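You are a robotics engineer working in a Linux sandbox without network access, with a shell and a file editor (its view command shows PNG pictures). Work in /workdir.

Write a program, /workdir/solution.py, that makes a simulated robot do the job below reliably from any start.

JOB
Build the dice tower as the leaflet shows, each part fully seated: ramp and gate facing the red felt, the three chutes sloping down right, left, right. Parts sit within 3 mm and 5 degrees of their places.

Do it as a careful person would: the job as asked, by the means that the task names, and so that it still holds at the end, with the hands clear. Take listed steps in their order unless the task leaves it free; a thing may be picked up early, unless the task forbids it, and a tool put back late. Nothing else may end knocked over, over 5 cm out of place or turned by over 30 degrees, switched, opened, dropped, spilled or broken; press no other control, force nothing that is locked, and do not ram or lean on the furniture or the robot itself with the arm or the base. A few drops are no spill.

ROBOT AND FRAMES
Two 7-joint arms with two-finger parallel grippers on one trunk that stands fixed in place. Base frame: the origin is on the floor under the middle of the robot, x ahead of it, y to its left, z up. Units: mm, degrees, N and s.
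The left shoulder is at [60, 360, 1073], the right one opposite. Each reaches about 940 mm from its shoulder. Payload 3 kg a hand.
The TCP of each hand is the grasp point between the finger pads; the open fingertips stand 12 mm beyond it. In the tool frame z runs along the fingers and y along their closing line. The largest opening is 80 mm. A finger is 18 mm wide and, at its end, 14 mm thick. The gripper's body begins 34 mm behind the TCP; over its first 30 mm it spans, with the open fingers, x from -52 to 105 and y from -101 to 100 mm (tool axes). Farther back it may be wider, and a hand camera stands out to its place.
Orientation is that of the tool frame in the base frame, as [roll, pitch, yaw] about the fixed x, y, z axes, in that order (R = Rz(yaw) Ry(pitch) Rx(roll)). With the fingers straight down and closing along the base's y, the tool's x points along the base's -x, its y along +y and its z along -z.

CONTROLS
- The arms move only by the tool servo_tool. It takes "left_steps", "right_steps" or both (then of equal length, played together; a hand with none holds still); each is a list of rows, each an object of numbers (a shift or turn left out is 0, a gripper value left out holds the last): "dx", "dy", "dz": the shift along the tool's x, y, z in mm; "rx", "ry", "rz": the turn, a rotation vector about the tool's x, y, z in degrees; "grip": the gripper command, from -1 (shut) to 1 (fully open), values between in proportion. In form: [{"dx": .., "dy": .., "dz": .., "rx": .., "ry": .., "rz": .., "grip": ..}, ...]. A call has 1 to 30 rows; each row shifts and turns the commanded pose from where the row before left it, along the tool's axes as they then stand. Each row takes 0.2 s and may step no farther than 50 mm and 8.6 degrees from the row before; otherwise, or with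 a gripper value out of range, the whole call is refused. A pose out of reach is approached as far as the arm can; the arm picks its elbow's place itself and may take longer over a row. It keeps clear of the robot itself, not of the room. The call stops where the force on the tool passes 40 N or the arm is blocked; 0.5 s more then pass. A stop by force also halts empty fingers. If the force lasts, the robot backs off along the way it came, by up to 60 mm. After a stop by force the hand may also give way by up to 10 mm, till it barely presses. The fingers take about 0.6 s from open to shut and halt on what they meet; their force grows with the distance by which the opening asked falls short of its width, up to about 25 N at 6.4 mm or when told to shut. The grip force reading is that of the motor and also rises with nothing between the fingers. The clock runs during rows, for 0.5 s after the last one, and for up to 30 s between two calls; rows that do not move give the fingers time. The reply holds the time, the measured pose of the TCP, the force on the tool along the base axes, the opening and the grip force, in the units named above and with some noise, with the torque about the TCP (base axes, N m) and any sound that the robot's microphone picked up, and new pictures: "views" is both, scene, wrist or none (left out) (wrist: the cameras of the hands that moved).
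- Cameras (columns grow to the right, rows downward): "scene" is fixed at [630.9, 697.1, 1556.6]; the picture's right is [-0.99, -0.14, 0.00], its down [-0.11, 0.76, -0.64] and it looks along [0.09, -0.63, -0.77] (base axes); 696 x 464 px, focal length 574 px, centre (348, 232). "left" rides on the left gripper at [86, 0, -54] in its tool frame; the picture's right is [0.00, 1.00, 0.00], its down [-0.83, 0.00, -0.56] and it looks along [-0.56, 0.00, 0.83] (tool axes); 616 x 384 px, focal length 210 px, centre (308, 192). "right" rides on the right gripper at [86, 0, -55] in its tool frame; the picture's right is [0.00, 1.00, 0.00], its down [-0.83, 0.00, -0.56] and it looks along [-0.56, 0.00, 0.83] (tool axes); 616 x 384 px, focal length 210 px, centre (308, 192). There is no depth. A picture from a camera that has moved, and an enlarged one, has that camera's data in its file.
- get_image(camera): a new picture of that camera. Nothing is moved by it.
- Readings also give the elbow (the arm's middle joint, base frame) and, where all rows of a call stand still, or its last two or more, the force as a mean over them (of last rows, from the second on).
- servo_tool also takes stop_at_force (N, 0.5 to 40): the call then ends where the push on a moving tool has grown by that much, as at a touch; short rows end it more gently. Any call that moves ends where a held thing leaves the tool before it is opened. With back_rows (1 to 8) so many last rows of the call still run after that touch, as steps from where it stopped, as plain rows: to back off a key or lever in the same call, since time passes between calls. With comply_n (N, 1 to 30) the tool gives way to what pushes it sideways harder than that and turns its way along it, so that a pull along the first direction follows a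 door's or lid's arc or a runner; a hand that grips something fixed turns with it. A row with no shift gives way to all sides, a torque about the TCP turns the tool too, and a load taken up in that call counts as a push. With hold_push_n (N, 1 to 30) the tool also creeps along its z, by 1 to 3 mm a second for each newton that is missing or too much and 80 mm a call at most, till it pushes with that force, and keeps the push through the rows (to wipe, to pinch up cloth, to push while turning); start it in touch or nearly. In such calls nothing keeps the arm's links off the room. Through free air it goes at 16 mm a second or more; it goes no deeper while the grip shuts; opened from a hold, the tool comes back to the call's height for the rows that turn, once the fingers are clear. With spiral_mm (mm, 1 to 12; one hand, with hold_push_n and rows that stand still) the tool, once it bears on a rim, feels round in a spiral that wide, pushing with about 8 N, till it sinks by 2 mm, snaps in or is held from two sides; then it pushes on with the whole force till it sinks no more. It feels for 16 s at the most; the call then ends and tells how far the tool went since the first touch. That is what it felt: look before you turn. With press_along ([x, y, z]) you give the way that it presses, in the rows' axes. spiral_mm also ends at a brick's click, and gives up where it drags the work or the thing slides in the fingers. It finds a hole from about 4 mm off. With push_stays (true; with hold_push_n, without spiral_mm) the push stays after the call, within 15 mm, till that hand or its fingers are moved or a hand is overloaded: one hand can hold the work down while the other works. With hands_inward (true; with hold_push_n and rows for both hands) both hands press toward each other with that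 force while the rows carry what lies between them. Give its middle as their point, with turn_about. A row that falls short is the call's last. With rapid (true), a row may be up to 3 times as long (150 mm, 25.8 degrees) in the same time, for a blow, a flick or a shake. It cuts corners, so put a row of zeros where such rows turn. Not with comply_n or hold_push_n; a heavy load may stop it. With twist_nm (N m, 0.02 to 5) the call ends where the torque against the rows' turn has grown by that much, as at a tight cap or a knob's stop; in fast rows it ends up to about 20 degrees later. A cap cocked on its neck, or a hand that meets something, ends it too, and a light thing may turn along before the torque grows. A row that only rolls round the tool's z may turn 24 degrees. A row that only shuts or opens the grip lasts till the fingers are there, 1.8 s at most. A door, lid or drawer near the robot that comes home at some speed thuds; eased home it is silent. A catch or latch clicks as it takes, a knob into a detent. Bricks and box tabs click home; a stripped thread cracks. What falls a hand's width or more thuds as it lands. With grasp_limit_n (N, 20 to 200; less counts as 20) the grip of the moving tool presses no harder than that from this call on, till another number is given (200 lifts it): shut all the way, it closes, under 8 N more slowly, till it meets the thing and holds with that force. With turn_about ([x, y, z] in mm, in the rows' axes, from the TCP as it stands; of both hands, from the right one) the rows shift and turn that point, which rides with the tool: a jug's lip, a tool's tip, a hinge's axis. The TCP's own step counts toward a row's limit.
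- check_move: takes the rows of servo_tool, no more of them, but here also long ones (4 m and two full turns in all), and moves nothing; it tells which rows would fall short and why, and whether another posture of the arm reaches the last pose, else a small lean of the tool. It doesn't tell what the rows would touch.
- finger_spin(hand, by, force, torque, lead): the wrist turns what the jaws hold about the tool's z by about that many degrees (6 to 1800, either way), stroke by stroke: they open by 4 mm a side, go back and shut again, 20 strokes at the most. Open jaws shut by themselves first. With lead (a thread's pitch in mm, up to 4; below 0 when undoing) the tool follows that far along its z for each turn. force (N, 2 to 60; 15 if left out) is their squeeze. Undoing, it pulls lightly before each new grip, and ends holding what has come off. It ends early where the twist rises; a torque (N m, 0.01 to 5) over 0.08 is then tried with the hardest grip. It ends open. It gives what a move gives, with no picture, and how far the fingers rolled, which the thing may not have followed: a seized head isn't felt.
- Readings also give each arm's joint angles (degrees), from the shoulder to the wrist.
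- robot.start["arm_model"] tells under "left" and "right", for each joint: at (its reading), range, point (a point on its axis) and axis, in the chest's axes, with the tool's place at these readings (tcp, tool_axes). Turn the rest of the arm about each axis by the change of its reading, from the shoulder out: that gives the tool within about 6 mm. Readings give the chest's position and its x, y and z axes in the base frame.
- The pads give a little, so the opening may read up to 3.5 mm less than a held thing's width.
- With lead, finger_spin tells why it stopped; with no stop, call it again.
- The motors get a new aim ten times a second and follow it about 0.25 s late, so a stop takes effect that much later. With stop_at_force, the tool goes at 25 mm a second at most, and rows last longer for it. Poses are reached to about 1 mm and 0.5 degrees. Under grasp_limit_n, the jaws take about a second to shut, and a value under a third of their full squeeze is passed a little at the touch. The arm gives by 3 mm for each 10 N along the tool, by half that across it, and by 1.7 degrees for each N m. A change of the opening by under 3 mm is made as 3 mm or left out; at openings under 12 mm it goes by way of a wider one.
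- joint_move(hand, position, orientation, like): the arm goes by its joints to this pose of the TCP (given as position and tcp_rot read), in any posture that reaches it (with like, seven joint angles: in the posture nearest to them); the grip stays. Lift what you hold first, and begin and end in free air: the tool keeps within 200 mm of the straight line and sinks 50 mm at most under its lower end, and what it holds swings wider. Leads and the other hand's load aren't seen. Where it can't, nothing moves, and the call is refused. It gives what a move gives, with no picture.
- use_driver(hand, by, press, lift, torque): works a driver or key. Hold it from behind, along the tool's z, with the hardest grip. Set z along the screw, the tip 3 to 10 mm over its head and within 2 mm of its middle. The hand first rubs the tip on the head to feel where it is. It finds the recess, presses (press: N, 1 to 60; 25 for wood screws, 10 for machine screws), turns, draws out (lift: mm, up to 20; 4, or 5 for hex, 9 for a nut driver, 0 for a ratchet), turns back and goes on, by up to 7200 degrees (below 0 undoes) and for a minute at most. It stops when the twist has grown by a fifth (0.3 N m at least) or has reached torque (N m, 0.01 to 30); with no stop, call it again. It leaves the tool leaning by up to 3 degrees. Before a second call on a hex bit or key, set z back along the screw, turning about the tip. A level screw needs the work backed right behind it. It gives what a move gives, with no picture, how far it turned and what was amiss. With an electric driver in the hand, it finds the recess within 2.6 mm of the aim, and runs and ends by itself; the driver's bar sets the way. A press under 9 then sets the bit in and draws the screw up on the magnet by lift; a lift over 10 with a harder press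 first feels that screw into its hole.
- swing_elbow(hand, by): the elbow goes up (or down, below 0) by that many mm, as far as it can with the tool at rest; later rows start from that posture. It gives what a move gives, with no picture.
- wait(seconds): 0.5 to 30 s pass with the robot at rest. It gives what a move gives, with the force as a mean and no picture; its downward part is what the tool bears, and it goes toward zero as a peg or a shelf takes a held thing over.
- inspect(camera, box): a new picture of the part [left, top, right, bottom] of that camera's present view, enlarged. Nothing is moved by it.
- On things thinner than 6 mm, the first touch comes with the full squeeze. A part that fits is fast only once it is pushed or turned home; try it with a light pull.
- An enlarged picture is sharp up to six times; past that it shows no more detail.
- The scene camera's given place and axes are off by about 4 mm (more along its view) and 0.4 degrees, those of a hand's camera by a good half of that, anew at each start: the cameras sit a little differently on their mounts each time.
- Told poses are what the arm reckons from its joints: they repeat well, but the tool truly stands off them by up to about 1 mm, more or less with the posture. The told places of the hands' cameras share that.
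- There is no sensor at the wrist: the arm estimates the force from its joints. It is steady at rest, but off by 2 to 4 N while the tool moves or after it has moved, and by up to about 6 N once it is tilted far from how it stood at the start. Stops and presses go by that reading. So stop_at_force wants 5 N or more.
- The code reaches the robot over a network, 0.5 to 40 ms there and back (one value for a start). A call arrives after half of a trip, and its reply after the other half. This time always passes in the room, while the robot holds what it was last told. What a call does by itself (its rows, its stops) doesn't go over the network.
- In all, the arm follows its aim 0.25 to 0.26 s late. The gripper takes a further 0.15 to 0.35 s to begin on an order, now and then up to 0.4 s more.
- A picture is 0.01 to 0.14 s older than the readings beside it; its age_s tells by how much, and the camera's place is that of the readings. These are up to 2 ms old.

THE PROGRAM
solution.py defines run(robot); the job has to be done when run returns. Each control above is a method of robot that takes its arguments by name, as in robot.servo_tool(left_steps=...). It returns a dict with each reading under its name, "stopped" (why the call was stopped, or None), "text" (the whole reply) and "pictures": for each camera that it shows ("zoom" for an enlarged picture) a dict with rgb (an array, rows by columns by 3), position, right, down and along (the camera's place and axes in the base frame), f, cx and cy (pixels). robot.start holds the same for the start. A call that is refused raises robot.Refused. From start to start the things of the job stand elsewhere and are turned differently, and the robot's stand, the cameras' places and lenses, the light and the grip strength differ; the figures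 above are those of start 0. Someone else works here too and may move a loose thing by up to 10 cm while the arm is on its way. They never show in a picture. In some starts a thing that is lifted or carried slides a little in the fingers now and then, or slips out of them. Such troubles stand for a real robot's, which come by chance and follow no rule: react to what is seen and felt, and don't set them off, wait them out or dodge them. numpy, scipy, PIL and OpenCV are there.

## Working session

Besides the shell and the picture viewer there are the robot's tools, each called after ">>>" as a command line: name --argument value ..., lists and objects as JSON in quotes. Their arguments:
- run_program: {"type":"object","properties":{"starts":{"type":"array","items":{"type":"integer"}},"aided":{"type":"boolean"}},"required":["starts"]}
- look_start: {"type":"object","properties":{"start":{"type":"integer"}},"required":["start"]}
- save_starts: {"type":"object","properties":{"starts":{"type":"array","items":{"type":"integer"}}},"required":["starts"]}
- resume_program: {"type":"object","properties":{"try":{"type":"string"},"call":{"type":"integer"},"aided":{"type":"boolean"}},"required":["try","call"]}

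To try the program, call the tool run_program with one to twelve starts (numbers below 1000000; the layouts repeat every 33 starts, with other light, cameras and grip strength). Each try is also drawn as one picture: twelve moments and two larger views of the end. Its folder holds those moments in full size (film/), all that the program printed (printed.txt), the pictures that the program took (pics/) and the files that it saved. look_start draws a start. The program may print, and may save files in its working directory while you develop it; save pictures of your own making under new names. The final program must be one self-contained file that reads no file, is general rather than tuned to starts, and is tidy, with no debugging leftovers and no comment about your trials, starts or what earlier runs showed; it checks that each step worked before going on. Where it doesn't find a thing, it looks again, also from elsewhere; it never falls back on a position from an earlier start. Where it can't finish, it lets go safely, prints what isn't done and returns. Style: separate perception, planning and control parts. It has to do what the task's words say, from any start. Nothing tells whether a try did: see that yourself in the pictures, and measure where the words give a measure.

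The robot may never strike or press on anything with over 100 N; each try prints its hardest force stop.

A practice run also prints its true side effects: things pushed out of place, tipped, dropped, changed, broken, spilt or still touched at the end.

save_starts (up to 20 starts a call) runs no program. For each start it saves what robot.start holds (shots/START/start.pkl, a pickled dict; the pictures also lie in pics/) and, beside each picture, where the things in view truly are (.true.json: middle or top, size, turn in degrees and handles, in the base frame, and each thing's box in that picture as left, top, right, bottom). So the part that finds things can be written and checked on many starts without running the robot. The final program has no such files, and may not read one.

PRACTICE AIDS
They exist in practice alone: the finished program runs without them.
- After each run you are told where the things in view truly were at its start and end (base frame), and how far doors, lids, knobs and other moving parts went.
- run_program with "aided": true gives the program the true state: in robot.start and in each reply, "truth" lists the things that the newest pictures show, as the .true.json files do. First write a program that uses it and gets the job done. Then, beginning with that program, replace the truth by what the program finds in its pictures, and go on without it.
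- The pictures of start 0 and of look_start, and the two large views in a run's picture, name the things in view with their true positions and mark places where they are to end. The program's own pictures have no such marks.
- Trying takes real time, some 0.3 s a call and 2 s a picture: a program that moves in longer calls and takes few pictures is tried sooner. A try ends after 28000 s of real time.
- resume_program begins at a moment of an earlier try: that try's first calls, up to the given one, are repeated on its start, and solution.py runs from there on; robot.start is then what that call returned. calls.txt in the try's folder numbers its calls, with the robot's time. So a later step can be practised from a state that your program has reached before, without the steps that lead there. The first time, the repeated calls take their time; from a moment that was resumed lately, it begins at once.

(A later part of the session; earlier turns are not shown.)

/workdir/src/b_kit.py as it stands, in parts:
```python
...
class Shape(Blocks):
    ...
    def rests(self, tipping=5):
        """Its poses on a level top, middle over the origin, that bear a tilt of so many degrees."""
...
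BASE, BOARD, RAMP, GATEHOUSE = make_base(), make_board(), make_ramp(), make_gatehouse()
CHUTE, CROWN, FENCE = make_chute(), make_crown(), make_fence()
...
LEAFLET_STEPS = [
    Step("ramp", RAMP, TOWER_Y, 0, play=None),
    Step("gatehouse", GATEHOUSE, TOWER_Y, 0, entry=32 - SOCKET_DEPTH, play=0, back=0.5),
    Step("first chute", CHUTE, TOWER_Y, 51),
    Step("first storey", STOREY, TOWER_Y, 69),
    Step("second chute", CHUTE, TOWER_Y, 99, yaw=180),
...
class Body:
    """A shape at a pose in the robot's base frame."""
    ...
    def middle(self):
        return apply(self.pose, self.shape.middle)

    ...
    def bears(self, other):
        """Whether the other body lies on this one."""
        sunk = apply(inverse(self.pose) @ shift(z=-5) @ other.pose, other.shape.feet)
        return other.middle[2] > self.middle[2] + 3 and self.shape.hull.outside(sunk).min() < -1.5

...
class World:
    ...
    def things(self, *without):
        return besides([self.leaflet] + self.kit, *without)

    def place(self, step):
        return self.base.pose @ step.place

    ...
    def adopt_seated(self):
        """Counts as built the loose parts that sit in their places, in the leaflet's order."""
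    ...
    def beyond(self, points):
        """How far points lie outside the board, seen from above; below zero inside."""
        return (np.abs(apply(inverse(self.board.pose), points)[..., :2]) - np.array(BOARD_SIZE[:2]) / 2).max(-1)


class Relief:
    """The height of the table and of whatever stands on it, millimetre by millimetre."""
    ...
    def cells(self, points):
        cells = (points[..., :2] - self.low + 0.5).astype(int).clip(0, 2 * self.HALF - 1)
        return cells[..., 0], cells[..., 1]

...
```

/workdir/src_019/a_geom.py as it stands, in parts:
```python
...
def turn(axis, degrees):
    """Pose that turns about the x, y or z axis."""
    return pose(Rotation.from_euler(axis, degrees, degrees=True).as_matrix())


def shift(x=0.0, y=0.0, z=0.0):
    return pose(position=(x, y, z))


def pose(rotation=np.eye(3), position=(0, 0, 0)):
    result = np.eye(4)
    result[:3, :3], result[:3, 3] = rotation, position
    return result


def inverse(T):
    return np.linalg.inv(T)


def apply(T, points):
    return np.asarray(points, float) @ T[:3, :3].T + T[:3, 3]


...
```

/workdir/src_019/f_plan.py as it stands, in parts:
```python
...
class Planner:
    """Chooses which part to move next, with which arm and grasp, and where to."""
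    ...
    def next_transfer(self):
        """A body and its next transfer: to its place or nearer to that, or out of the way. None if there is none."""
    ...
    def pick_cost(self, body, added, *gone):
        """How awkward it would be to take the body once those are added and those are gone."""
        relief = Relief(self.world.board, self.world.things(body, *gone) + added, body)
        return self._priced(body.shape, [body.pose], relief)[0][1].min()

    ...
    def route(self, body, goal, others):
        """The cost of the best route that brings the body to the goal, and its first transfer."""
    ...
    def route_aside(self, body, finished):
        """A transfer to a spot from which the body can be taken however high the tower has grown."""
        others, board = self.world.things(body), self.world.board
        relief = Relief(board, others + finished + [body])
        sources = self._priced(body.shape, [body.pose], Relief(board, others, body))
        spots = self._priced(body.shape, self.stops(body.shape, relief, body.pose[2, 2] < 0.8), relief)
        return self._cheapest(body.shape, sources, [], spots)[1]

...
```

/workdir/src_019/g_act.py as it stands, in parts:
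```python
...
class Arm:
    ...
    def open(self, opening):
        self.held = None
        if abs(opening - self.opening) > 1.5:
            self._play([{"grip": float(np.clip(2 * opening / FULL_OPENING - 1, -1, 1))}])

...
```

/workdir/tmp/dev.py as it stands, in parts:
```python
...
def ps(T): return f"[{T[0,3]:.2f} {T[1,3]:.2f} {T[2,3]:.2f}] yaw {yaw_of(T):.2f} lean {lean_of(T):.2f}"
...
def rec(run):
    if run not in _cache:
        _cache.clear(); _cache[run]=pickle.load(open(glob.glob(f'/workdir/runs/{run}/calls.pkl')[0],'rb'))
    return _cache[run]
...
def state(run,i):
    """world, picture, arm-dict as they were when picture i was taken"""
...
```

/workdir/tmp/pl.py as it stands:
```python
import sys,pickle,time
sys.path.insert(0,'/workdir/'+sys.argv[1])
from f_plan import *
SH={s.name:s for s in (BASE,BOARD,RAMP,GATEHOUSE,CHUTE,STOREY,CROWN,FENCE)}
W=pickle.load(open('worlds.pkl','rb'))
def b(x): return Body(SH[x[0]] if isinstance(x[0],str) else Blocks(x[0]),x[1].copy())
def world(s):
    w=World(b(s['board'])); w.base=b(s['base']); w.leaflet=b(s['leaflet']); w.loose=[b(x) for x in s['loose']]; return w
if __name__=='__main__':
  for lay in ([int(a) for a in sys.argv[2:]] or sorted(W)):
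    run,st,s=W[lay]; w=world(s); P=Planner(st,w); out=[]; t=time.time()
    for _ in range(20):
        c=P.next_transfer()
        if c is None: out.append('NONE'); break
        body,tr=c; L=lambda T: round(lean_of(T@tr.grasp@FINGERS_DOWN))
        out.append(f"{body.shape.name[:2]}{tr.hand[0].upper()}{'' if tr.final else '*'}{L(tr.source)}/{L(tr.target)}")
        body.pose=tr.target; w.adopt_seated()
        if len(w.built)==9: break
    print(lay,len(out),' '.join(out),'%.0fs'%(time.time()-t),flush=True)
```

View /workdir/runs/021_start64/film.png

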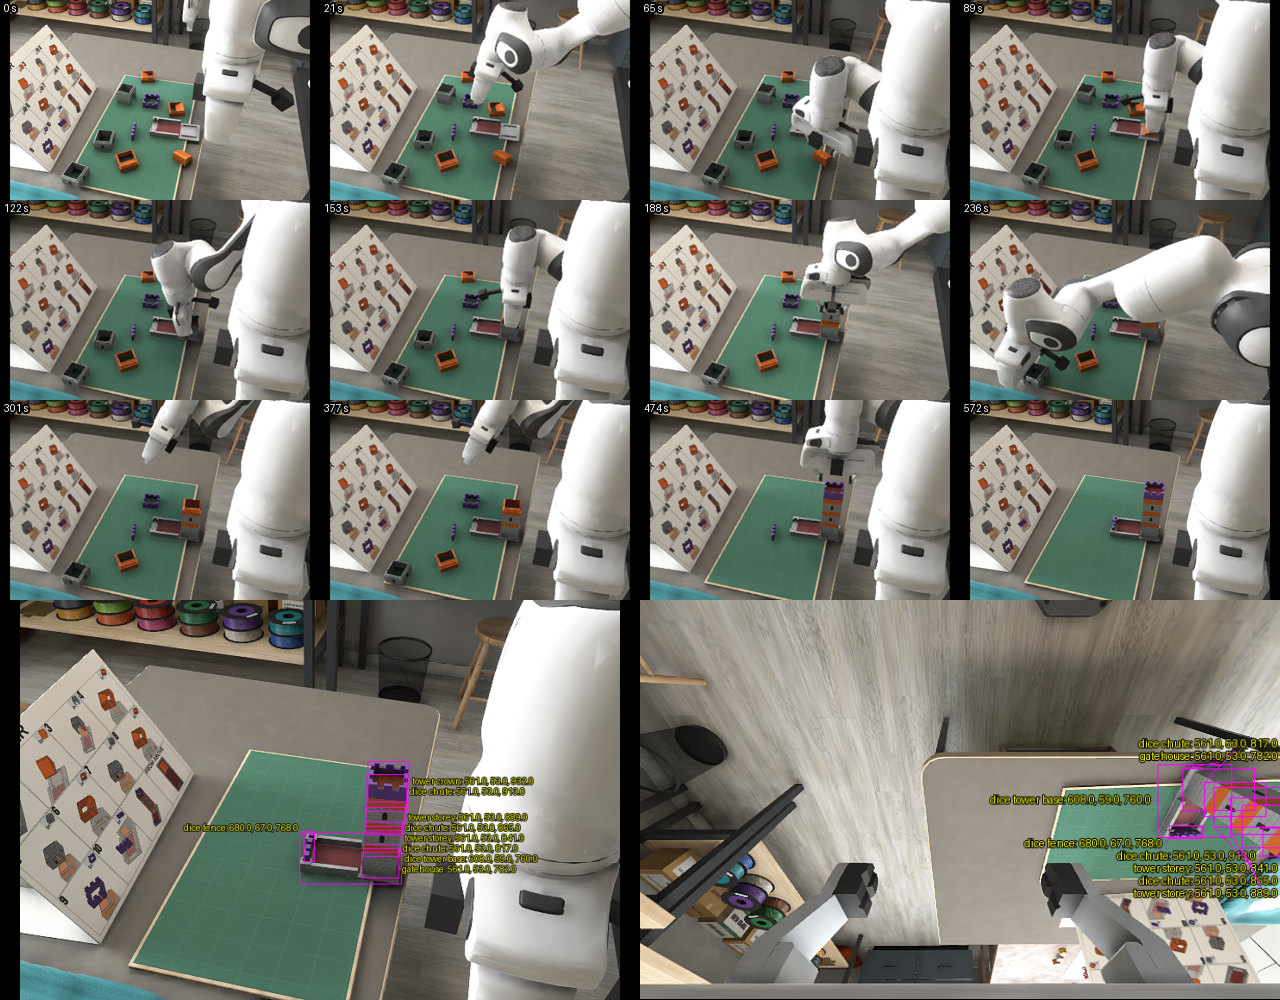

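>>> run_program --starts '[99,100,101,102,103,104,105,106,107,108,109,110]'

```text
start 99: the program ran to its end; ended at 412 s after 281 calls; force stops 0; side effects: none; picture: runs/022_start99/film.png
truly, at the start (base frame, mm): dice tower base middle [746.0, 129.0, 760.0], turned -91.0 degrees; dice ramp middle [678.0, 234.0, 765.0], turned -105.0 degrees; gatehouse middle [759.0, -72.0, 777.0], turned -2.0 degrees; dice chute middle [752.0, 239.0, 761.0], turned -96.0 degrees; tower storey middle [850.0, 236.0, 767.0], turned -84.0 degrees; dice chute middle [713.0, -173.0, 757.0], turned -11.0 degrees; tower storey middle [617.0, 143.0, 767.0], turned -83.0 degrees; dice chute middle [622.0, -63.0, 761.0], turned 48.0 degrees; tower crown middle [806.0, -155.0, 761.0], turned -113.0 degrees; dice fence middle [699.0, 385.0, 763.0], turned -11.0 degrees; dice tower work board middle [749.0, 129.0, 744.0], turned -91.0 degrees
truly, at the end (base frame, mm): dice tower base middle [747.0, 129.0, 760.0], turned -91.0 degrees; dice ramp middle [795.0, 128.0, 770.0], turned -91.0 degrees; gatehouse middle [794.0, 128.0, 782.0], turned -91.0 degrees; dice chute middle [794.0, 127.0, 865.0], turned 89.0 degrees; tower storey middle [794.0, 127.0, 841.0], turned -91.0 degrees; dice chute middle [794.0, 128.0, 913.0], turned -91.0 degrees; tower storey middle [794.0, 127.0, 889.0], turned 89.0 degrees; dice chute middle [794.0, 127.0, 817.0], turned -91.0 degrees; tower crown middle [794.0, 128.0, 932.0], turned -1.0 degrees; dice fence middle [674.0, 131.0, 768.0], turned -91.0 degrees

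start 100: the program ran to its end; ended at 552 s after 326 calls; force stops 0; side effects: none; picture: runs/022_start100/film.png
truly, at the start (base frame, mm): dice tower base middle [829.0, 159.0, 760.0], turned -92.0 degrees; dice ramp middle [711.0, 367.0, 765.0], turned 159.0 degrees; gatehouse middle [767.0, -45.0, 777.0], turned 106.0 degrees; dice chute middle [812.0, 265.0, 761.0], turned 94.0 degrees; tower storey middle [693.0, 153.0, 767.0], turned -43.0 degrees; dice chute middle [869.0, -58.0, 761.0], turned 121.0 degrees; tower storey middle [797.0, 452.0, 764.0], turned -21.0 degrees; dice chute middle [681.0, 46.0, 761.0], turned -55.0 degrees; tower crown middle [777.0, 63.0, 762.0], turned -9.0 degrees; dice fence middle [670.0, 245.0, 763.0], turned -176.0 degrees
truly, at the end (base frame, mm): dice tower base middle [829.0, 159.0, 760.0], turned -92.0 degrees; dice ramp middle [767.0, 321.0, 765.0], turned 143.0 degrees; gatehouse middle [767.0, -45.0, 777.0], turned 106.0 degrees; dice chute middle [812.0, 265.0, 761.0], turned 94.0 degrees; tower storey middle [693.0, 153.0, 767.0], turned -43.0 degrees; dice chute middle [869.0, -58.0, 761.0], turned 121.0 degrees; tower storey middle [797.0, 452.0, 764.0], turned -21.0 degrees; dice chute middle [681.0, 46.0, 761.0], turned -55.0 degrees; tower crown middle [777.0, 63.0, 762.0], turned -9.0 degrees; dice fence middle [670.0, 245.0, 763.0], turned -176.0 degrees
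Looking again: the ramp has been moved
Looking again: a part slipped out of the fingers
Looking again: no ramp in sight and in reach
Looking again: no ramp in sight and in reach
Looking again: no ramp in sight and in reach
Looking again: no ramp in sight and in reach
Looking again: no ramp in sight and in reach
Not done: ramp, gatehouse, first chute, first storey, second chute, second storey, third chute, crown, fence

start 101: the program ran to its end; ended at 529 s after 342 calls; force stops 0; side effects: none; picture: runs/022_start101/film.png
truly, at the start (base frame, mm): dice tower base middle [729.0, 79.0, 760.0], turned -85.0 degrees; dice ramp middle [586.0, 144.0, 765.0], turned -168.0 degrees; gatehouse middle [781.0, -230.0, 773.0], turned 42.0 degrees; dice chute middle [665.0, 181.0, 761.0], turned 18.0 degrees; tower storey middle [819.0, 198.0, 767.0], turned -78.0 degrees; dice chute middle [826.0, -126.0, 761.0], turned -153.0 degrees; tower storey middle [762.0, 288.0, 767.0], turned -90.0 degrees; dice chute middle [608.0, -92.0, 761.0], turned 166.0 degrees; tower crown middle [735.0, -43.0, 762.0], turned 87.0 degrees; dice fence middle [839.0, 303.0, 763.0], turned -96.0 degrees; dice tower work board middle [732.0, 79.0, 744.0], turned -85.0 degrees
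truly, at the end (base frame, mm): dice tower base middle [730.0, 78.0, 760.0], turned -84.0 degrees; dice ramp middle [777.0, 83.0, 770.0], turned -84.0 degrees; gatehouse middle [777.0, 83.0, 782.0], turned -84.0 degrees; dice chute middle [777.0, 83.0, 817.0], turned -84.0 degrees; tower storey middle [777.0, 83.0, 841.0], turned 6.0 degrees; dice chute middle [777.0, 83.0, 913.0], turned -84.0 degrees; tower storey middle [777.0, 83.0, 889.0], turned -174.0 degrees; dice chute middle [777.0, 83.0, 865.0], turned 96.0 degrees; tower crown middle [777.0, 83.0, 932.0], turned 6.0 degrees; dice fence middle [657.0, 71.0, 768.0], turned -85.0 degrees

start 102: the program ran to its end; ended at 376 s after 259 calls; force stops 0; side effects: none; picture: runs/022_start102/film.png
truly, at the start (base frame, mm): dice tower base middle [715.0, 72.0, 760.0], turned -89.0 degrees; dice ramp middle [574.0, 225.0, 765.0], turned -117.0 degrees; gatehouse middle [818.0, -41.0, 777.0], turned -95.0 degrees; dice chute middle [686.0, 244.0, 761.0], turned -162.0 degrees; tower storey middle [813.0, 184.0, 767.0], turned -82.0 degrees; dice chute middle [728.0, -172.0, 761.0], turned 8.0 degrees; tower storey middle [841.0, 281.0, 767.0], turned -115.0 degrees; dice chute middle [565.0, -11.0, 761.0], turned -144.0 degrees; tower crown middle [716.0, -75.0, 762.0], turned 112.0 degrees; dice fence middle [684.0, 304.0, 763.0], turned 179.0 degrees; dice tower work board middle [717.0, 72.0, 744.0], turned -89.0 degrees
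truly, at the end (base frame, mm): dice tower base middle [715.0, 72.0, 760.0], turned -89.0 degrees; dice ramp middle [762.0, 73.0, 770.0], turned -89.0 degrees; gatehouse middle [762.0, 73.0, 782.0], turned -89.0 degrees; dice chute middle [762.0, 73.0, 817.0], turned -89.0 degrees; tower storey middle [762.0, 73.0, 841.0], turned -89.0 degrees; dice chute middle [763.0, 73.0, 913.0], turned -89.0 degrees; tower storey middle [762.0, 73.0, 889.0], turned -89.0 degrees; dice chute middle [762.0, 73.0, 865.0], turned 91.0 degrees; tower crown middle [763.0, 73.0, 932.0], turned 1.0 degrees; dice fence middle [642.0, 70.0, 768.0], turned -89.0 degrees

start 103: the program ran to its end; ended at 416 s after 273 calls; force stops 0; side effects: none; picture: runs/022_start103/film.png
truly, at the start (base frame, mm): dice tower base middle [717.0, 56.0, 760.0], turned -91.0 degrees; dice ramp middle [632.0, 190.0, 765.0], turned -74.0 degrees; gatehouse middle [798.0, -166.0, 777.0], turned -72.0 degrees; dice chute middle [712.0, 232.0, 761.0], turned 172.0 degrees; tower storey middle [846.0, 275.0, 767.0], turned -8.0 degrees; dice chute middle [667.0, -126.0, 761.0], turned 73.0 degrees; tower storey middle [685.0, 322.0, 767.0], turned 113.0 degrees; dice chute middle [583.0, -38.0, 761.0], turned 15.0 degrees; tower crown middle [694.0, -48.0, 762.0], turned 93.0 degrees; dice fence middle [573.0, 79.0, 763.0], turned 133.0 degrees; dice tower work board middle [719.0, 56.0, 744.0], turned -91.0 degrees
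truly, at the end (base frame, mm): dice tower base middle [716.0, 56.0, 760.0], turned -91.0 degrees; dice ramp middle [764.0, 55.0, 770.0], turned -91.0 degrees; gatehouse middle [764.0, 55.0, 782.0], turned -91.0 degrees; dice chute middle [764.0, 55.0, 865.0], turned 89.0 degrees; tower storey middle [764.0, 55.0, 841.0], turned -1.0 degrees; dice chute middle [764.0, 55.0, 913.0], turned -91.0 degrees; tower storey middle [764.0, 55.0, 889.0], turned -1.0 degrees; dice chute middle [764.0, 55.0, 817.0], turned -91.0 degrees; tower crown middle [764.0, 55.0, 932.0], turned 89.0 degrees; dice fence middle [644.0, 56.0, 768.0], turned 89.0 degrees

start 104: the program ran to its end; ended at 486 s after 314 calls; force stops 0; side effects: none; picture: runs/022_start104/film.png
truly, at the start (base frame, mm): dice tower base middle [716.0, 58.0, 760.0], turned -84.0 degrees; dice ramp middle [624.0, 143.0, 765.0], turned 71.0 degrees; gatehouse middle [827.0, -46.0, 777.0], turned -90.0 degrees; dice chute middle [707.0, 168.0, 761.0], turned -89.0 degrees; tower storey middle [585.0, 249.0, 767.0], turned 171.0 degrees; dice chute middle [675.0, -206.0, 761.0], turned 56.0 degrees; tower storey middle [750.0, 301.0, 767.0], turned 111.0 degrees; dice chute middle [562.0, -22.0, 760.0], turned -6.0 degrees; tower crown middle [730.0, -104.0, 762.0], turned 152.0 degrees; dice fence middle [827.0, 312.0, 763.0], turned 141.0 degrees; dice tower work board middle [718.0, 58.0, 744.0], turned -84.0 degrees
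truly, at the end (base frame, mm): dice tower base middle [716.0, 58.0, 760.0], turned -84.0 degrees; dice ramp middle [763.0, 63.0, 770.0], turned -84.0 degrees; gatehouse middle [763.0, 63.0, 782.0], turned -84.0 degrees; dice chute middle [763.0, 63.0, 817.0], turned -84.0 degrees; tower storey middle [763.0, 63.0, 841.0], turned 6.0 degrees; dice chute middle [762.0, 62.0, 913.0], turned -84.0 degrees; tower storey middle [762.0, 62.0, 889.0], turned -174.0 degrees; dice chute middle [763.0, 63.0, 865.0], turned 96.0 degrees; tower crown middle [762.0, 62.0, 932.0], turned 96.0 degrees; dice fence middle [643.0, 51.0, 768.0], turned -84.0 degrees
Looking again: a part slipped out of the fingers

start 105: the program ran to its end; ended at 575 s after 366 calls; force stops 0; side effects: none; picture: runs/022_start105/film.png
truly, at the start (base frame, mm): dice tower base middle [708.0, 75.0, 760.0], turned -90.0 degrees; dice ramp middle [589.0, 283.0, 765.0], turned 137.0 degrees; gatehouse middle [809.0, -40.0, 777.0], turned -96.0 degrees; dice chute middle [670.0, 200.0, 761.0], turned -50.0 degrees; tower storey middle [674.0, 364.0, 764.0], turned -73.0 degrees; dice chute middle [703.0, -102.0, 761.0], turned -118.0 degrees; tower storey middle [791.0, 304.0, 767.0], turned 59.0 degrees; dice chute middle [613.0, -41.0, 761.0], turned 6.0 degrees; tower crown middle [826.0, -158.0, 762.0], turned -30.0 degrees; dice fence middle [562.0, 121.0, 763.0], turned -142.0 degrees; dice tower work board middle [711.0, 75.0, 744.0], turned -90.0 degrees
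truly, at the end (base frame, mm): dice tower base middle [708.0, 74.0, 760.0], turned -90.0 degrees; dice ramp middle [756.0, 74.0, 770.0], turned -90.0 degrees; gatehouse middle [756.0, 74.0, 782.0], turned -90.0 degrees; dice chute middle [756.0, 74.0, 865.0], turned 90.0 degrees; tower storey middle [756.0, 74.0, 889.0], turned 0.0 degrees; dice chute middle [756.0, 74.0, 913.0], turned -90.0 degrees; tower storey middle [756.0, 74.0, 841.0], turned 90.0 degrees; dice chute middle [756.0, 74.0, 817.0], turned -90.0 degrees; tower crown middle [756.0, 74.0, 932.0], turned 0.0 degrees; dice fence middle [636.0, 74.0, 768.0], turned 90.0 degrees
Looking again: a part slipped out of the fingers
Looking again: the chute has been moved

start 106: the program ran to its end; ended at 387 s after 261 calls; force stops 0; side effects: none; picture: runs/022_start106/film.png
truly, at the start (base frame, mm): dice tower base middle [715.0, 61.0, 760.0], turned -86.0 degrees; dice ramp middle [551.0, 195.0, 765.0], turned -168.0 degrees; gatehouse middle [824.0, -46.0, 777.0], turned -92.0 degrees; dice chute middle [709.0, 170.0, 761.0], turned -91.0 degrees; tower storey middle [807.0, 178.0, 767.0], turned -79.0 degrees; dice chute middle [715.0, -186.0, 761.0], turned 22.0 degrees; tower storey middle [629.0, 171.0, 767.0], turned -8.0 degrees; dice chute middle [624.0, -127.0, 761.0], turned -37.0 degrees; tower crown middle [726.0, -54.0, 762.0], turned -81.0 degrees; dice fence middle [592.0, 326.0, 763.0], turned 52.0 degrees; dice tower work board middle [717.0, 61.0, 744.0], turned -86.0 degrees
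truly, at the end (base frame, mm): dice tower base middle [715.0, 61.0, 760.0], turned -86.0 degrees; dice ramp middle [762.0, 64.0, 770.0], turned -86.0 degrees; gatehouse middle [762.0, 64.0, 782.0], turned -85.0 degrees; dice chute middle [762.0, 64.0, 817.0], turned -85.0 degrees; tower storey middle [762.0, 64.0, 841.0], turned -85.0 degrees; dice chute middle [761.0, 64.0, 913.0], turned -85.0 degrees; tower storey middle [761.0, 64.0, 889.0], turned -175.0 degrees; dice chute middle [762.0, 63.0, 865.0], turned 95.0 degrees; tower crown middle [761.0, 64.0, 932.0], turned -175.0 degrees; dice fence middle [642.0, 55.0, 768.0], turned 94.0 degrees

start 107: the program ran to its end; ended at 545 s after 357 calls; force stops 0; side effects: none; picture: runs/022_start107/film.png
truly, at the start (base frame, mm): dice tower base middle [711.0, 82.0, 760.0], turned -93.0 degrees; dice ramp middle [575.0, 212.0, 765.0], turned 18.0 degrees; gatehouse middle [805.0, -39.0, 777.0], turned -99.0 degrees; dice chute middle [703.0, 206.0, 761.0], turned 112.0 degrees; tower storey middle [759.0, 325.0, 767.0], turned 80.0 degrees; dice chute middle [725.0, -132.0, 761.0], turned -129.0 degrees; tower storey middle [615.0, 372.0, 765.0], turned 88.0 degrees; dice chute middle [568.0, -92.0, 761.0], turned 50.0 degrees; tower crown middle [707.0, -33.0, 762.0], turned -88.0 degrees; dice fence middle [814.0, 327.0, 763.0], turned 79.0 degrees; dice tower work board middle [713.0, 81.0, 744.0], turned -93.0 degrees
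truly, at the end (base frame, mm): dice tower base middle [712.0, 82.0, 760.0], turned -93.0 degrees; dice ramp middle [759.0, 79.0, 770.0], turned -94.0 degrees; gatehouse middle [759.0, 79.0, 782.0], turned -94.0 degrees; dice chute middle [758.0, 78.0, 865.0], turned 86.0 degrees; tower storey middle [758.0, 78.0, 841.0], turned -4.0 degrees; dice chute middle [758.0, 78.0, 913.0], turned -94.0 degrees; tower storey middle [758.0, 78.0, 889.0], turned 86.0 degrees; dice chute middle [759.0, 78.0, 817.0], turned -94.0 degrees; tower crown middle [758.0, 78.0, 932.0], turned 176.0 degrees; dice fence middle [639.0, 86.0, 768.0], turned 87.0 degrees
Looking again: a part slipped out of the fingers
Looking again: a part slipped out of the fingers

start 108: the program ran to its end; ended at 469 s after 312 calls; force stops 0; side effects: none; picture: runs/022_start108/film.png
truly, at the start (base frame, mm): dice tower base middle [710.0, 94.0, 760.0], turned -89.0 degrees; dice ramp middle [621.0, 234.0, 765.0], turned 178.0 degrees; gatehouse middle [846.0, -119.0, 777.0], turned 118.0 degrees; dice chute middle [711.0, 204.0, 761.0], turned -94.0 degrees; tower storey middle [809.0, 205.0, 767.0], turned -82.0 degrees; dice chute middle [745.0, -179.0, 761.0], turned 27.0 degrees; tower storey middle [766.0, 320.0, 767.0], turned 20.0 degrees; dice chute middle [549.0, -52.0, 760.0], turned 21.0 degrees; tower crown middle [690.0, -3.0, 762.0], turned 2.0 degrees; dice fence middle [560.0, 232.0, 763.0], turned -76.0 degrees; dice tower work board middle [712.0, 94.0, 744.0], turned -89.0 degrees
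truly, at the end (base frame, mm): dice tower base middle [710.0, 94.0, 760.0], turned -89.0 degrees; dice ramp middle [758.0, 94.0, 770.0], turned -90.0 degrees; gatehouse middle [758.0, 94.0, 782.0], turned -89.0 degrees; dice chute middle [758.0, 94.0, 817.0], turned -89.0 degrees; tower storey middle [758.0, 94.0, 841.0], turned -90.0 degrees; dice chute middle [757.0, 94.0, 913.0], turned -89.0 degrees; tower storey middle [757.0, 93.0, 889.0], turned -180.0 degrees; dice chute middle [758.0, 94.0, 865.0], turned 90.0 degrees; tower crown middle [757.0, 94.0, 932.0], turned 0.0 degrees; dice fence middle [638.0, 93.0, 768.0], turned -89.0 degrees

start 109: the program ran to its end; ended at 472 s after 321 calls; force stops 0; side effects: none; picture: runs/022_start109/film.png
truly, at the start (base frame, mm): dice tower base middle [701.0, 59.0, 760.0], turned -88.0 degrees; dice ramp middle [552.0, 193.0, 765.0], turned 172.0 degrees; gatehouse middle [713.0, -37.0, 777.0], turned -141.0 degrees; dice chute middle [699.0, 169.0, 761.0], turned -93.0 degrees; tower storey middle [797.0, 173.0, 767.0], turned -81.0 degrees; dice chute middle [695.0, -194.0, 761.0], turned 106.0 degrees; tower storey middle [661.0, 254.0, 767.0], turned -139.0 degrees; dice chute middle [573.0, -142.0, 761.0], turned -113.0 degrees; tower crown middle [835.0, -144.0, 762.0], turned 164.0 degrees; dice fence middle [544.0, 274.0, 763.0], turned -67.0 degrees; dice tower work board middle [704.0, 59.0, 744.0], turned -88.0 degrees
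truly, at the end (base frame, mm): dice tower base middle [702.0, 58.0, 760.0], turned -88.0 degrees; dice ramp middle [749.0, 60.0, 770.0], turned -88.0 degrees; gatehouse middle [749.0, 60.0, 782.0], turned -88.0 degrees; dice chute middle [749.0, 60.0, 865.0], turned 92.0 degrees; tower storey middle [749.0, 61.0, 889.0], turned -88.0 degrees; dice chute middle [749.0, 60.0, 913.0], turned -87.0 degrees; tower storey middle [749.0, 60.0, 841.0], turned 92.0 degrees; dice chute middle [749.0, 60.0, 817.0], turned -88.0 degrees; tower crown middle [749.0, 60.0, 932.0], turned -177.0 degrees; dice fence middle [629.0, 56.0, 768.0], turned -88.0 degrees
Looking again: the chute has been moved

start 110: the program ran to its end; ended at 408 s after 265 calls; force stops 0; side effects: none; picture: runs/022_start110/film.png
truly, at the start (base frame, mm): dice tower base middle [747.0, 111.0, 760.0], turned -91.0 degrees; dice ramp middle [604.0, 267.0, 765.0], turned -165.0 degrees; gatehouse middle [846.0, -6.0, 777.0], turned -97.0 degrees; dice chute middle [738.0, 219.0, 761.0], turned 66.0 degrees; tower storey middle [849.0, 219.0, 767.0], turned -84.0 degrees; dice chute middle [715.0, -78.0, 761.0], turned -32.0 degrees; tower storey middle [704.0, 403.0, 764.0], turned -49.0 degrees; dice chute middle [615.0, 22.0, 761.0], turned 31.0 degrees; tower crown middle [818.0, -127.0, 762.0], turned 87.0 degrees; dice fence middle [839.0, 360.0, 763.0], turned 81.0 degrees; dice tower work board middle [750.0, 111.0, 744.0], turned -91.0 degrees
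truly, at the end (base frame, mm): dice tower base middle [747.0, 111.0, 760.0], turned -91.0 degrees; dice ramp middle [795.0, 110.0, 770.0], turned -91.0 degrees; gatehouse middle [795.0, 110.0, 782.0], turned -91.0 degrees; dice chute middle [795.0, 110.0, 817.0], turned -91.0 degrees; tower storey middle [795.0, 109.0, 889.0], turned -91.0 degrees; dice chute middle [795.0, 109.0, 913.0], turned -91.0 degrees; tower storey middle [794.0, 109.0, 841.0], turned 179.0 degrees; dice chute middle [794.0, 109.0, 865.0], turned 89.0 degrees; tower crown middle [795.0, 110.0, 932.0], turned -1.0 degrees; dice fence middle [674.0, 111.0, 768.0], turned 89.0 degrees
```

```bash
cd /workdir/tmp; grep -v "^   move\|^    #" ../runs/022_start100/log.txt | cut -c1-200 | grep -v "found \(chute\|storey\|gate\|crown\|fence\)" | head -70
```

```text
 base [0.28 0.45]
calibration score 0.77
calibrated [829.4 159.8 760.4 y-92.1 l0.1] [831.8 160.0 748.9 y87.9 l0.0] [1124.7 194.7 889.4 y-3.0 l30.0] [2.11 0.67 4.66] [-0.04 -0.18 2.33]
 found ramp [710.5 367.5 765.5 y159.3 l0.9] [0.86]
stock 0 9 [829.4 159.8 760.4 y-92.1 l0.1]
RAMP ramp [710.5 367.5 765.5 y159.3 l0.9] left final [0.0 10.25 23.03] lean 29 30 yaw 69 178
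  missing? ramp 200 0.0
TROUBLE the ramp has been moved
 base [0.74 0.41 0.74]
 found ramp [782.7 378.5 765.5 y155.6 l0.8] [0.88]
stock 0 9 [829.3 159.9 760.3 y-92.0 l0.0]
   elbow [8.0 57.0 34.0 61.0 -51.0 53.0 -125.0] [20.0 53.0 13.0 63.0 -32.0 47.0 -131.0] 
RAMP ramp [782.7 378.5 765.5 y155.6 l0.8] left aside [0.0 10.0 21.0] lean 1 0 yaw -114 -90
  part 0.93 [0.24 -0.19 0.09 -0.55 0.42 0.25]
   shut 44.5 45.1 
  in hand 0.95 1.0 1 [-0.16 -0.21 -0.05 -0.04 0.4 -0.01]
  in hand 0.95 1.0 1 [-0.23 0.06 0.17 -0.01 -0.37 0.01]
  part 0.96 [-0.02 -0.1 -0.04 -0.21 0.18 0.03]
RAMP ramp [720.6 352.2 765.2 y-179.9 l0.2] left final [0.0 10.25 23.03] lean 30 30 yaw 90 178
  part 0.98 [-0.07 -0.48 0.68 0.09 -0.1 0.04]
   shut 44.3 44.9 
  in hand 0.97 1.0 1 [-0.0 0.13 -0.03 -0.02 -0.05 -0.03]
  SOUND heard thud
TROUBLE a part slipped out of the fingers
   elbow [46.0 39.0 -35.0 96.0 26.0 39.0 2.0] [28.0 34.0 -13.0 96.0 4.0 36.0 15.0] 
 base [0.73 0.4 0.73]
 found ramp [766.3 321.7 765.5 y142.3 l0.7] [0.85]
stock 0 9 [829.3 159.8 760.3 y-92.1 l0.0]
TROUBLE no ramp in sight and in reach
 base [0.74 0.4 0.74]
 found ramp [766.3 321.9 765.6 y142.5 l0.9] [0.85]
stock 0 9 [829.4 159.9 760.4 y-92.1 l0.0]
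TROUBLE no ramp in sight and in reach
 base [0.73 0.4 0.73]
 found ramp [766.2 322.0 765.5 y142.6 l0.8] [0.87]
stock 0 9 [829.3 159.9 760.3 y-92.1 l0.0]
TROUBLE no ramp in sight and in reach
 base [0.75 0.41 0.75]
 found ramp [766.4 321.8 765.6 y142.5 l1.0] [0.85]
stock 0 9 [829.4 159.9 760.3 y-92.1 l0.1]
TROUBLE no ramp in sight and in reach
   elbow [48.0 13.0 -32.0 123.0 -19.0 43.0 -90.0] [48.0 13.0 -32.0 123.0 -19.0 43.0 -90.0] 
   unwind [24.0 -36.0 -33.0 146.0 -20.0 67.0 5.0] [-15.0 -31.0 3.0 147.0 2.0 63.0 -13.0] 
 base [0.73 0.4 0.73]
 found ramp [766.3 321.9 765.5 y142.5 l1.0] [0.84]
stock 0 9 [829.5 159.9 760.3 y-92.1 l0.0]
TROUBLE no ramp in sight and in reach
   elbow [-2.0 21.0 32.0 107.0 -13.0 63.0 5.0] [18.0 18.0 9.0 108.0 -3.0 62.0 -1.0] 
cpu 171
```

View /workdir/runs/022_start100/film.png

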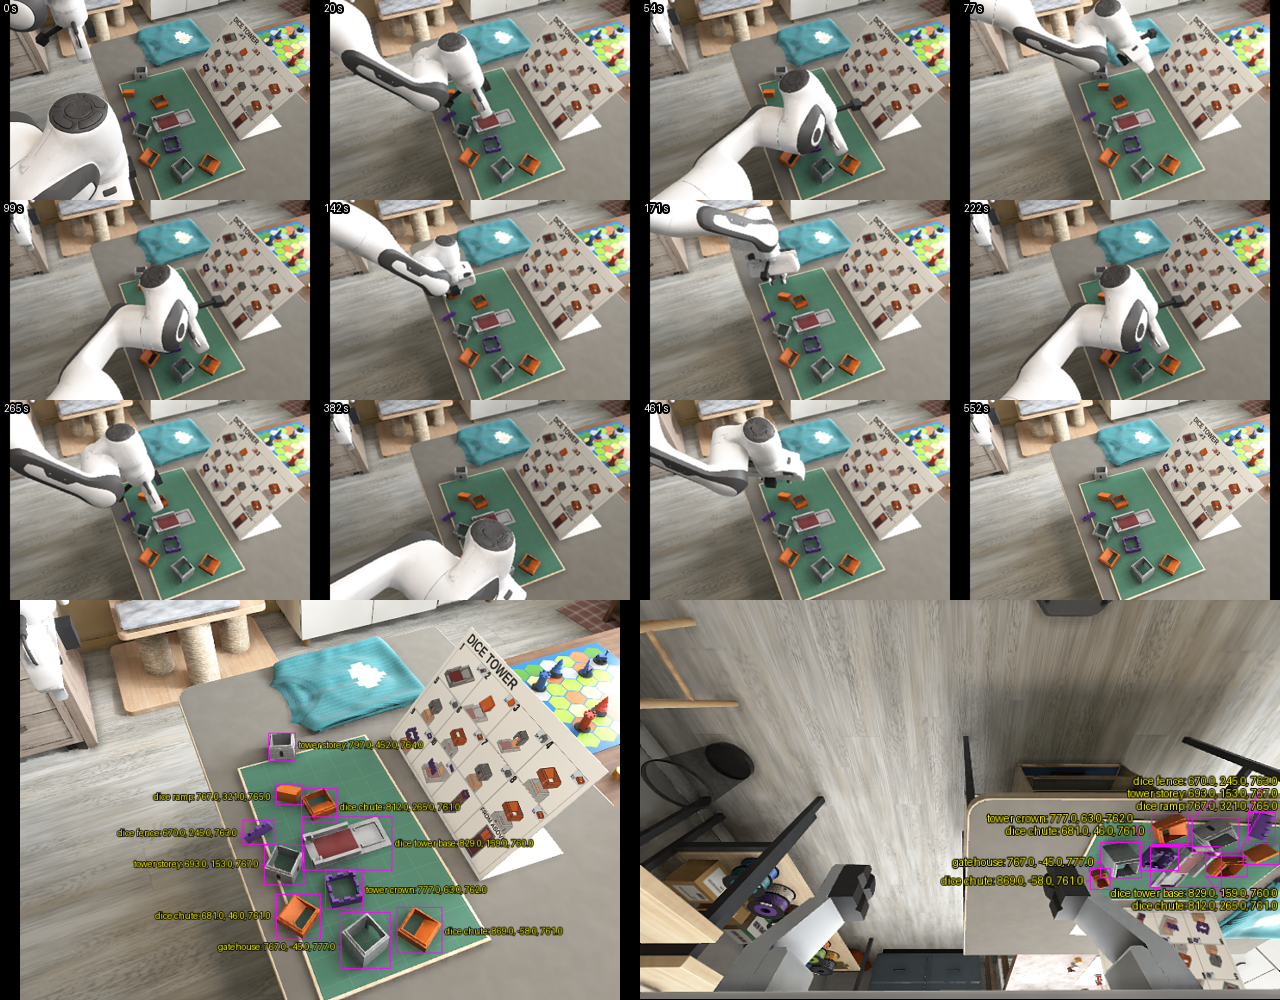

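```bash
cd /workdir/tmp; cat > p1.py <<'E'
from dev import *
from f_plan import *
st,calls,snaps=rec('022_start100'); i=max(snaps); w,p,a=state('022_start100',i)
pickle.dump(({k:st[k] for k in ('chest axes','chest position','arm_model')},snaps[i]),open('w100.pkl','wb'))
P=Planner(st,w)
for b in w.loose: print(b.shape.name,ps(b.pose), round(float(P.pick_cost(b,[])),1))
ramp=next(b for b in w.loose if b.shape is RAMP)
step,*later=LEAFLET_STEPS
added = Body(step.shape, w.place(step))
finished = [added] + [Body(o.shape, w.place(o)) for o in later if o.shape is not FENCE]
print('route',P.route(ramp,added.pose,w.things(ramp)))
for o in w.loose:
    if o is not ramp and np.linalg.norm(o.middle-ramp.middle)<140:
        print(o.shape.name,ps(o.pose),'bears',o.bears(ramp),ramp.bears(o),P.route(ramp,added.pose,w.things(ramp,o)),P.route_aside(o,finished), P.pick_cost(o,[]))
R=Relief(w.board,w.things()); h=R.heights[300:700,400:950]
cv2.imwrite('m.png',cv2.resize(cv2.applyColorMap(((h-735)*3).clip(0,255).astype(np.uint8),cv2.COLORMAP_JET)[::-1,::-1],None,fx=2,fy=2,interpolation=0))
E
python p1.py
```

```text
crown [777.06 63.86 748.86] yaw 170.67 lean 0.18 2.1
ramp [766.48 322.08 749.62] yaw 142.51 lean 0.96 inf
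fence [674.85 244.88 749.08] yaw -176.31 lean 18.75 0.6
chute [868.74 -57.80 748.67] yaw 121.51 lean 0.34 inf
chute [681.55 46.52 748.79] yaw -55.00 lean 0.62 0.1
gatehouse [767.02 -44.88 748.77] yaw 106.20 lean 0.15 0.3
chute [811.64 265.58 749.22] yaw 93.77 lean 0.52 0.7
storey [796.70 449.40 746.42] yaw 158.24 lean 11.45 0.1
storey [693.45 152.98 748.96] yaw -42.65 lean 0.29 0.1
route (inf, None)
fence [674.85 244.88 749.08] yaw -176.31 lean 18.75 bears False False (inf, None) <f_plan.Transfer object at 0x7fa978174410> 0.6158709714258632
chute [811.64 265.58 749.22] yaw 93.77 lean 0.52 bears False False (np.float64(15.501522064208984), <f_plan.Transfer object at 0x7fa97a9772f0>) None 0.7214779781618916
storey [796.70 449.40 746.42] yaw 158.24 lean 11.45 bears False False (inf, None) <f_plan.Transfer object at 0x7fa97a9777a0> 0.07434996724089984
```

View /workdir/tmp/m.png

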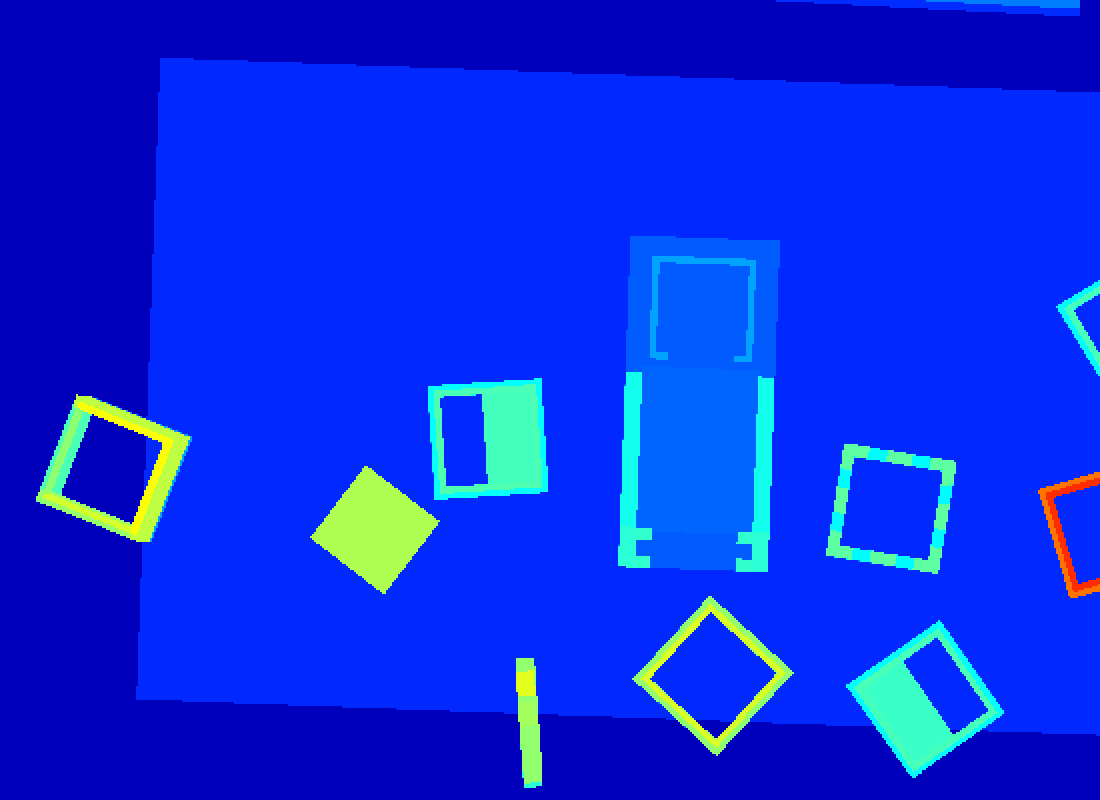

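```bash
cd /workdir/tmp; cat > mkw2.py <<'E'
from dev import *
import os
out={}
for run in sorted(glob.glob('/workdir/runs/01[3-7]_*')+glob.glob('/workdir/runs/02*_*')):
    run=os.path.basename(run)
    if not os.path.exists(f'/workdir/runs/{run}/calls.pkl'): continue
    st,calls,snaps=rec(run)
    s=next((s for i,s in sorted(snaps.items()) if len(s['loose'])==9),None)
    if s: out[int(run.split('start')[1])]=(run,{k:st[k] for k in ('chest axes','chest position','arm_model')},s)
pickle.dump(out,open('worlds.pkl','wb')); print(sorted(out))
E
python mkw2.py
cat > mc.py <<'E'
import sys
from pl import *
def case(seed):
    rng=np.random.default_rng(seed); key=rng.choice(sorted(W)); run,st,s=W[key]; w=world(s); k=rng.integers(9)
    for step in LEAFLET_STEPS[:k]:
        c=[x for x in w.loose if x.shape is step.shape]; x=c[rng.integers(len(c))]; x.pose=w.place(step); w.adopt_seated()
    step=LEAFLET_STEPS[k]; c=[x for x in w.loose if x.shape is step.shape]; body=c[rng.integers(len(c))]
    R=Relief(w.board,w.things(body)); start=body.middle.copy(); rests=body.shape.rests()
    up=[r for r in rests if r[2,2]>.9]
    for _ in range(500):
        p=start+(w.place(step)[:3,3]-start)*rng.uniform(0,.7)+rng.normal(0,35,3); p[2]=w.board.top
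        rest=up[0] if rng.random()<.65 else rests[rng.integers(len(rests))]
        T=shift(*p)@turn('z',rng.uniform(0,360))@rest
        pts=apply(T,np.vstack([body.shape.feet,body.shape.core]))
        if R.heights[R.cells(pts)].max()<w.board.top+1 and w.beyond(p)<-15: break
    else: return None
    body.pose=T
    return key,st,w,k,body
def play(st,w,k,upto):
    P=Planner(st,w); out=[]
    for _ in range(6+2*(upto-k)):
        c=P.next_transfer()
        if c is None: return False,out
        body,tr=c; out.append(f"{body.shape.name[:2]}{tr.hand[0].upper()}{'' if tr.final else '*'}")
        body.pose=tr.target; w.adopt_seated()
        if len(w.built)>=upto: return True,out
    return False,out+['LOOP']
if __name__=='__main__':
    a=sys.argv[2:]; seeds=range(*map(int,a[0].split(':'))) if ':' in a[0] else map(int,a); n=bad=0; t=time.time()
    for seed in seeds:
        c=case(seed)
        if c is None: continue
        key,st,w,k,body=c; T=body.pose.copy(); n+=1
        ok,out=play(st,w,k,min(9,k+1+sum(s.shape is body.shape for s in LEAFLET_STEPS[k+1:])*2))
        if not ok or ':' not in a[0]: bad+=not ok; print(seed,'ok' if ok else 'FAIL','start',key,'step',k,body.shape.name,'rel base',apply(inverse(w.base.pose),apply(T,body.shape.middle))[:2].round(),'up',T[2,:3].round(1),'built',len(w.built),*out,flush=True)
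    print(n,bad,'%.0fs'%(time.time()-t))
E
(timeout 520 python mc.py src 0:150 > o1.txt 2>&1 &) ; timeout 520 python mc.py src 150:300 > o2.txt 2>&1; sleep 8; cat o1.txt o2.txt
```

```text
[0, 1, 11, 23, 25, 31, 35, 37, 38, 39, 40, 41, 42, 43, 45, 46, 47, 48, 50, 51, 52, 53, 54, 55, 57, 59, 60, 61, 62, 63, 64, 65, 90, 97, 99, 100, 101, 102, 103, 104, 105, 106, 107, 108, 109, 110, 130]
5 FAIL start 65 step 7 crown rel base [91. 75.] up [0. 0. 1.] built 7
10 FAIL start 101 step 8 fence rel base [-196.  101.] up [-0.  0. -1.] built 8
14 FAIL start 37 step 7 crown rel base [92. 99.] up [-0.  0. -1.] built 7
23 FAIL start 1 step 6 chute rel base [163.  58.] up [0. 0. 1.] built 6
52 FAIL start 110 step 5 storey rel base [-133.  111.] up [0. 0. 1.] built 5
83 FAIL start 100 step 2 chute rel base [157.  63.] up [1. 0. 0.] built 6 chL stL chL stL
85 FAIL start 97 step 0 ramp rel base [79. 12.] up [ 0.   0.6 -0.8] built 0
91 FAIL start 99 step 2 chute rel base [-102.   -6.] up [-1.  0.  0.] built 6 chL stL chR* chL stL
113 FAIL start 43 step 0 ramp rel base [ -47. -129.] up [-1.  0.  0.] built 0
121 FAIL start 42 step 5 storey rel base [-86. 130.] up [0. 0. 1.] built 5
135 FAIL start 54 step 4 chute rel base [  8. 125.] up [0. 0. 1.] built 6 chR stL
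150 11 456s
157 FAIL start 1 step 2 chute rel base [174. 114.] up [0. 0. 1.] built 6 chL stL chL stL
163 FAIL start 53 step 7 crown rel base [ 50. 114.] up [0. 0. 1.] built 7
174 FAIL start 47 step 8 fence rel base [-136.  -90.] up [-0.  0. -1.] built 8
179 FAIL start 130 step 8 fence rel base [ 49. -77.] up [-0.  0. -1.] built 8
191 FAIL start 25 step 8 fence rel base [  48. -122.] up [-1.  0.  0.] built 8
198 FAIL start 50 step 7 crown rel base [120. 111.] up [0. 0. 1.] built 7
205 FAIL start 59 step 8 fence rel base [-77. -93.] up [-0.  0. -1.] built 8
220 FAIL start 102 step 8 fence rel base [-89.   8.] up [-0.  0. -1.] built 8
243 FAIL start 107 step 4 chute rel base [-95.  52.] up [ 0. -1.  0.] built 6 chL stL
279 FAIL start 60 step 0 ramp rel base [-122. -101.] up [ 0.   0.6 -0.8] built 0
150 10 472s
```

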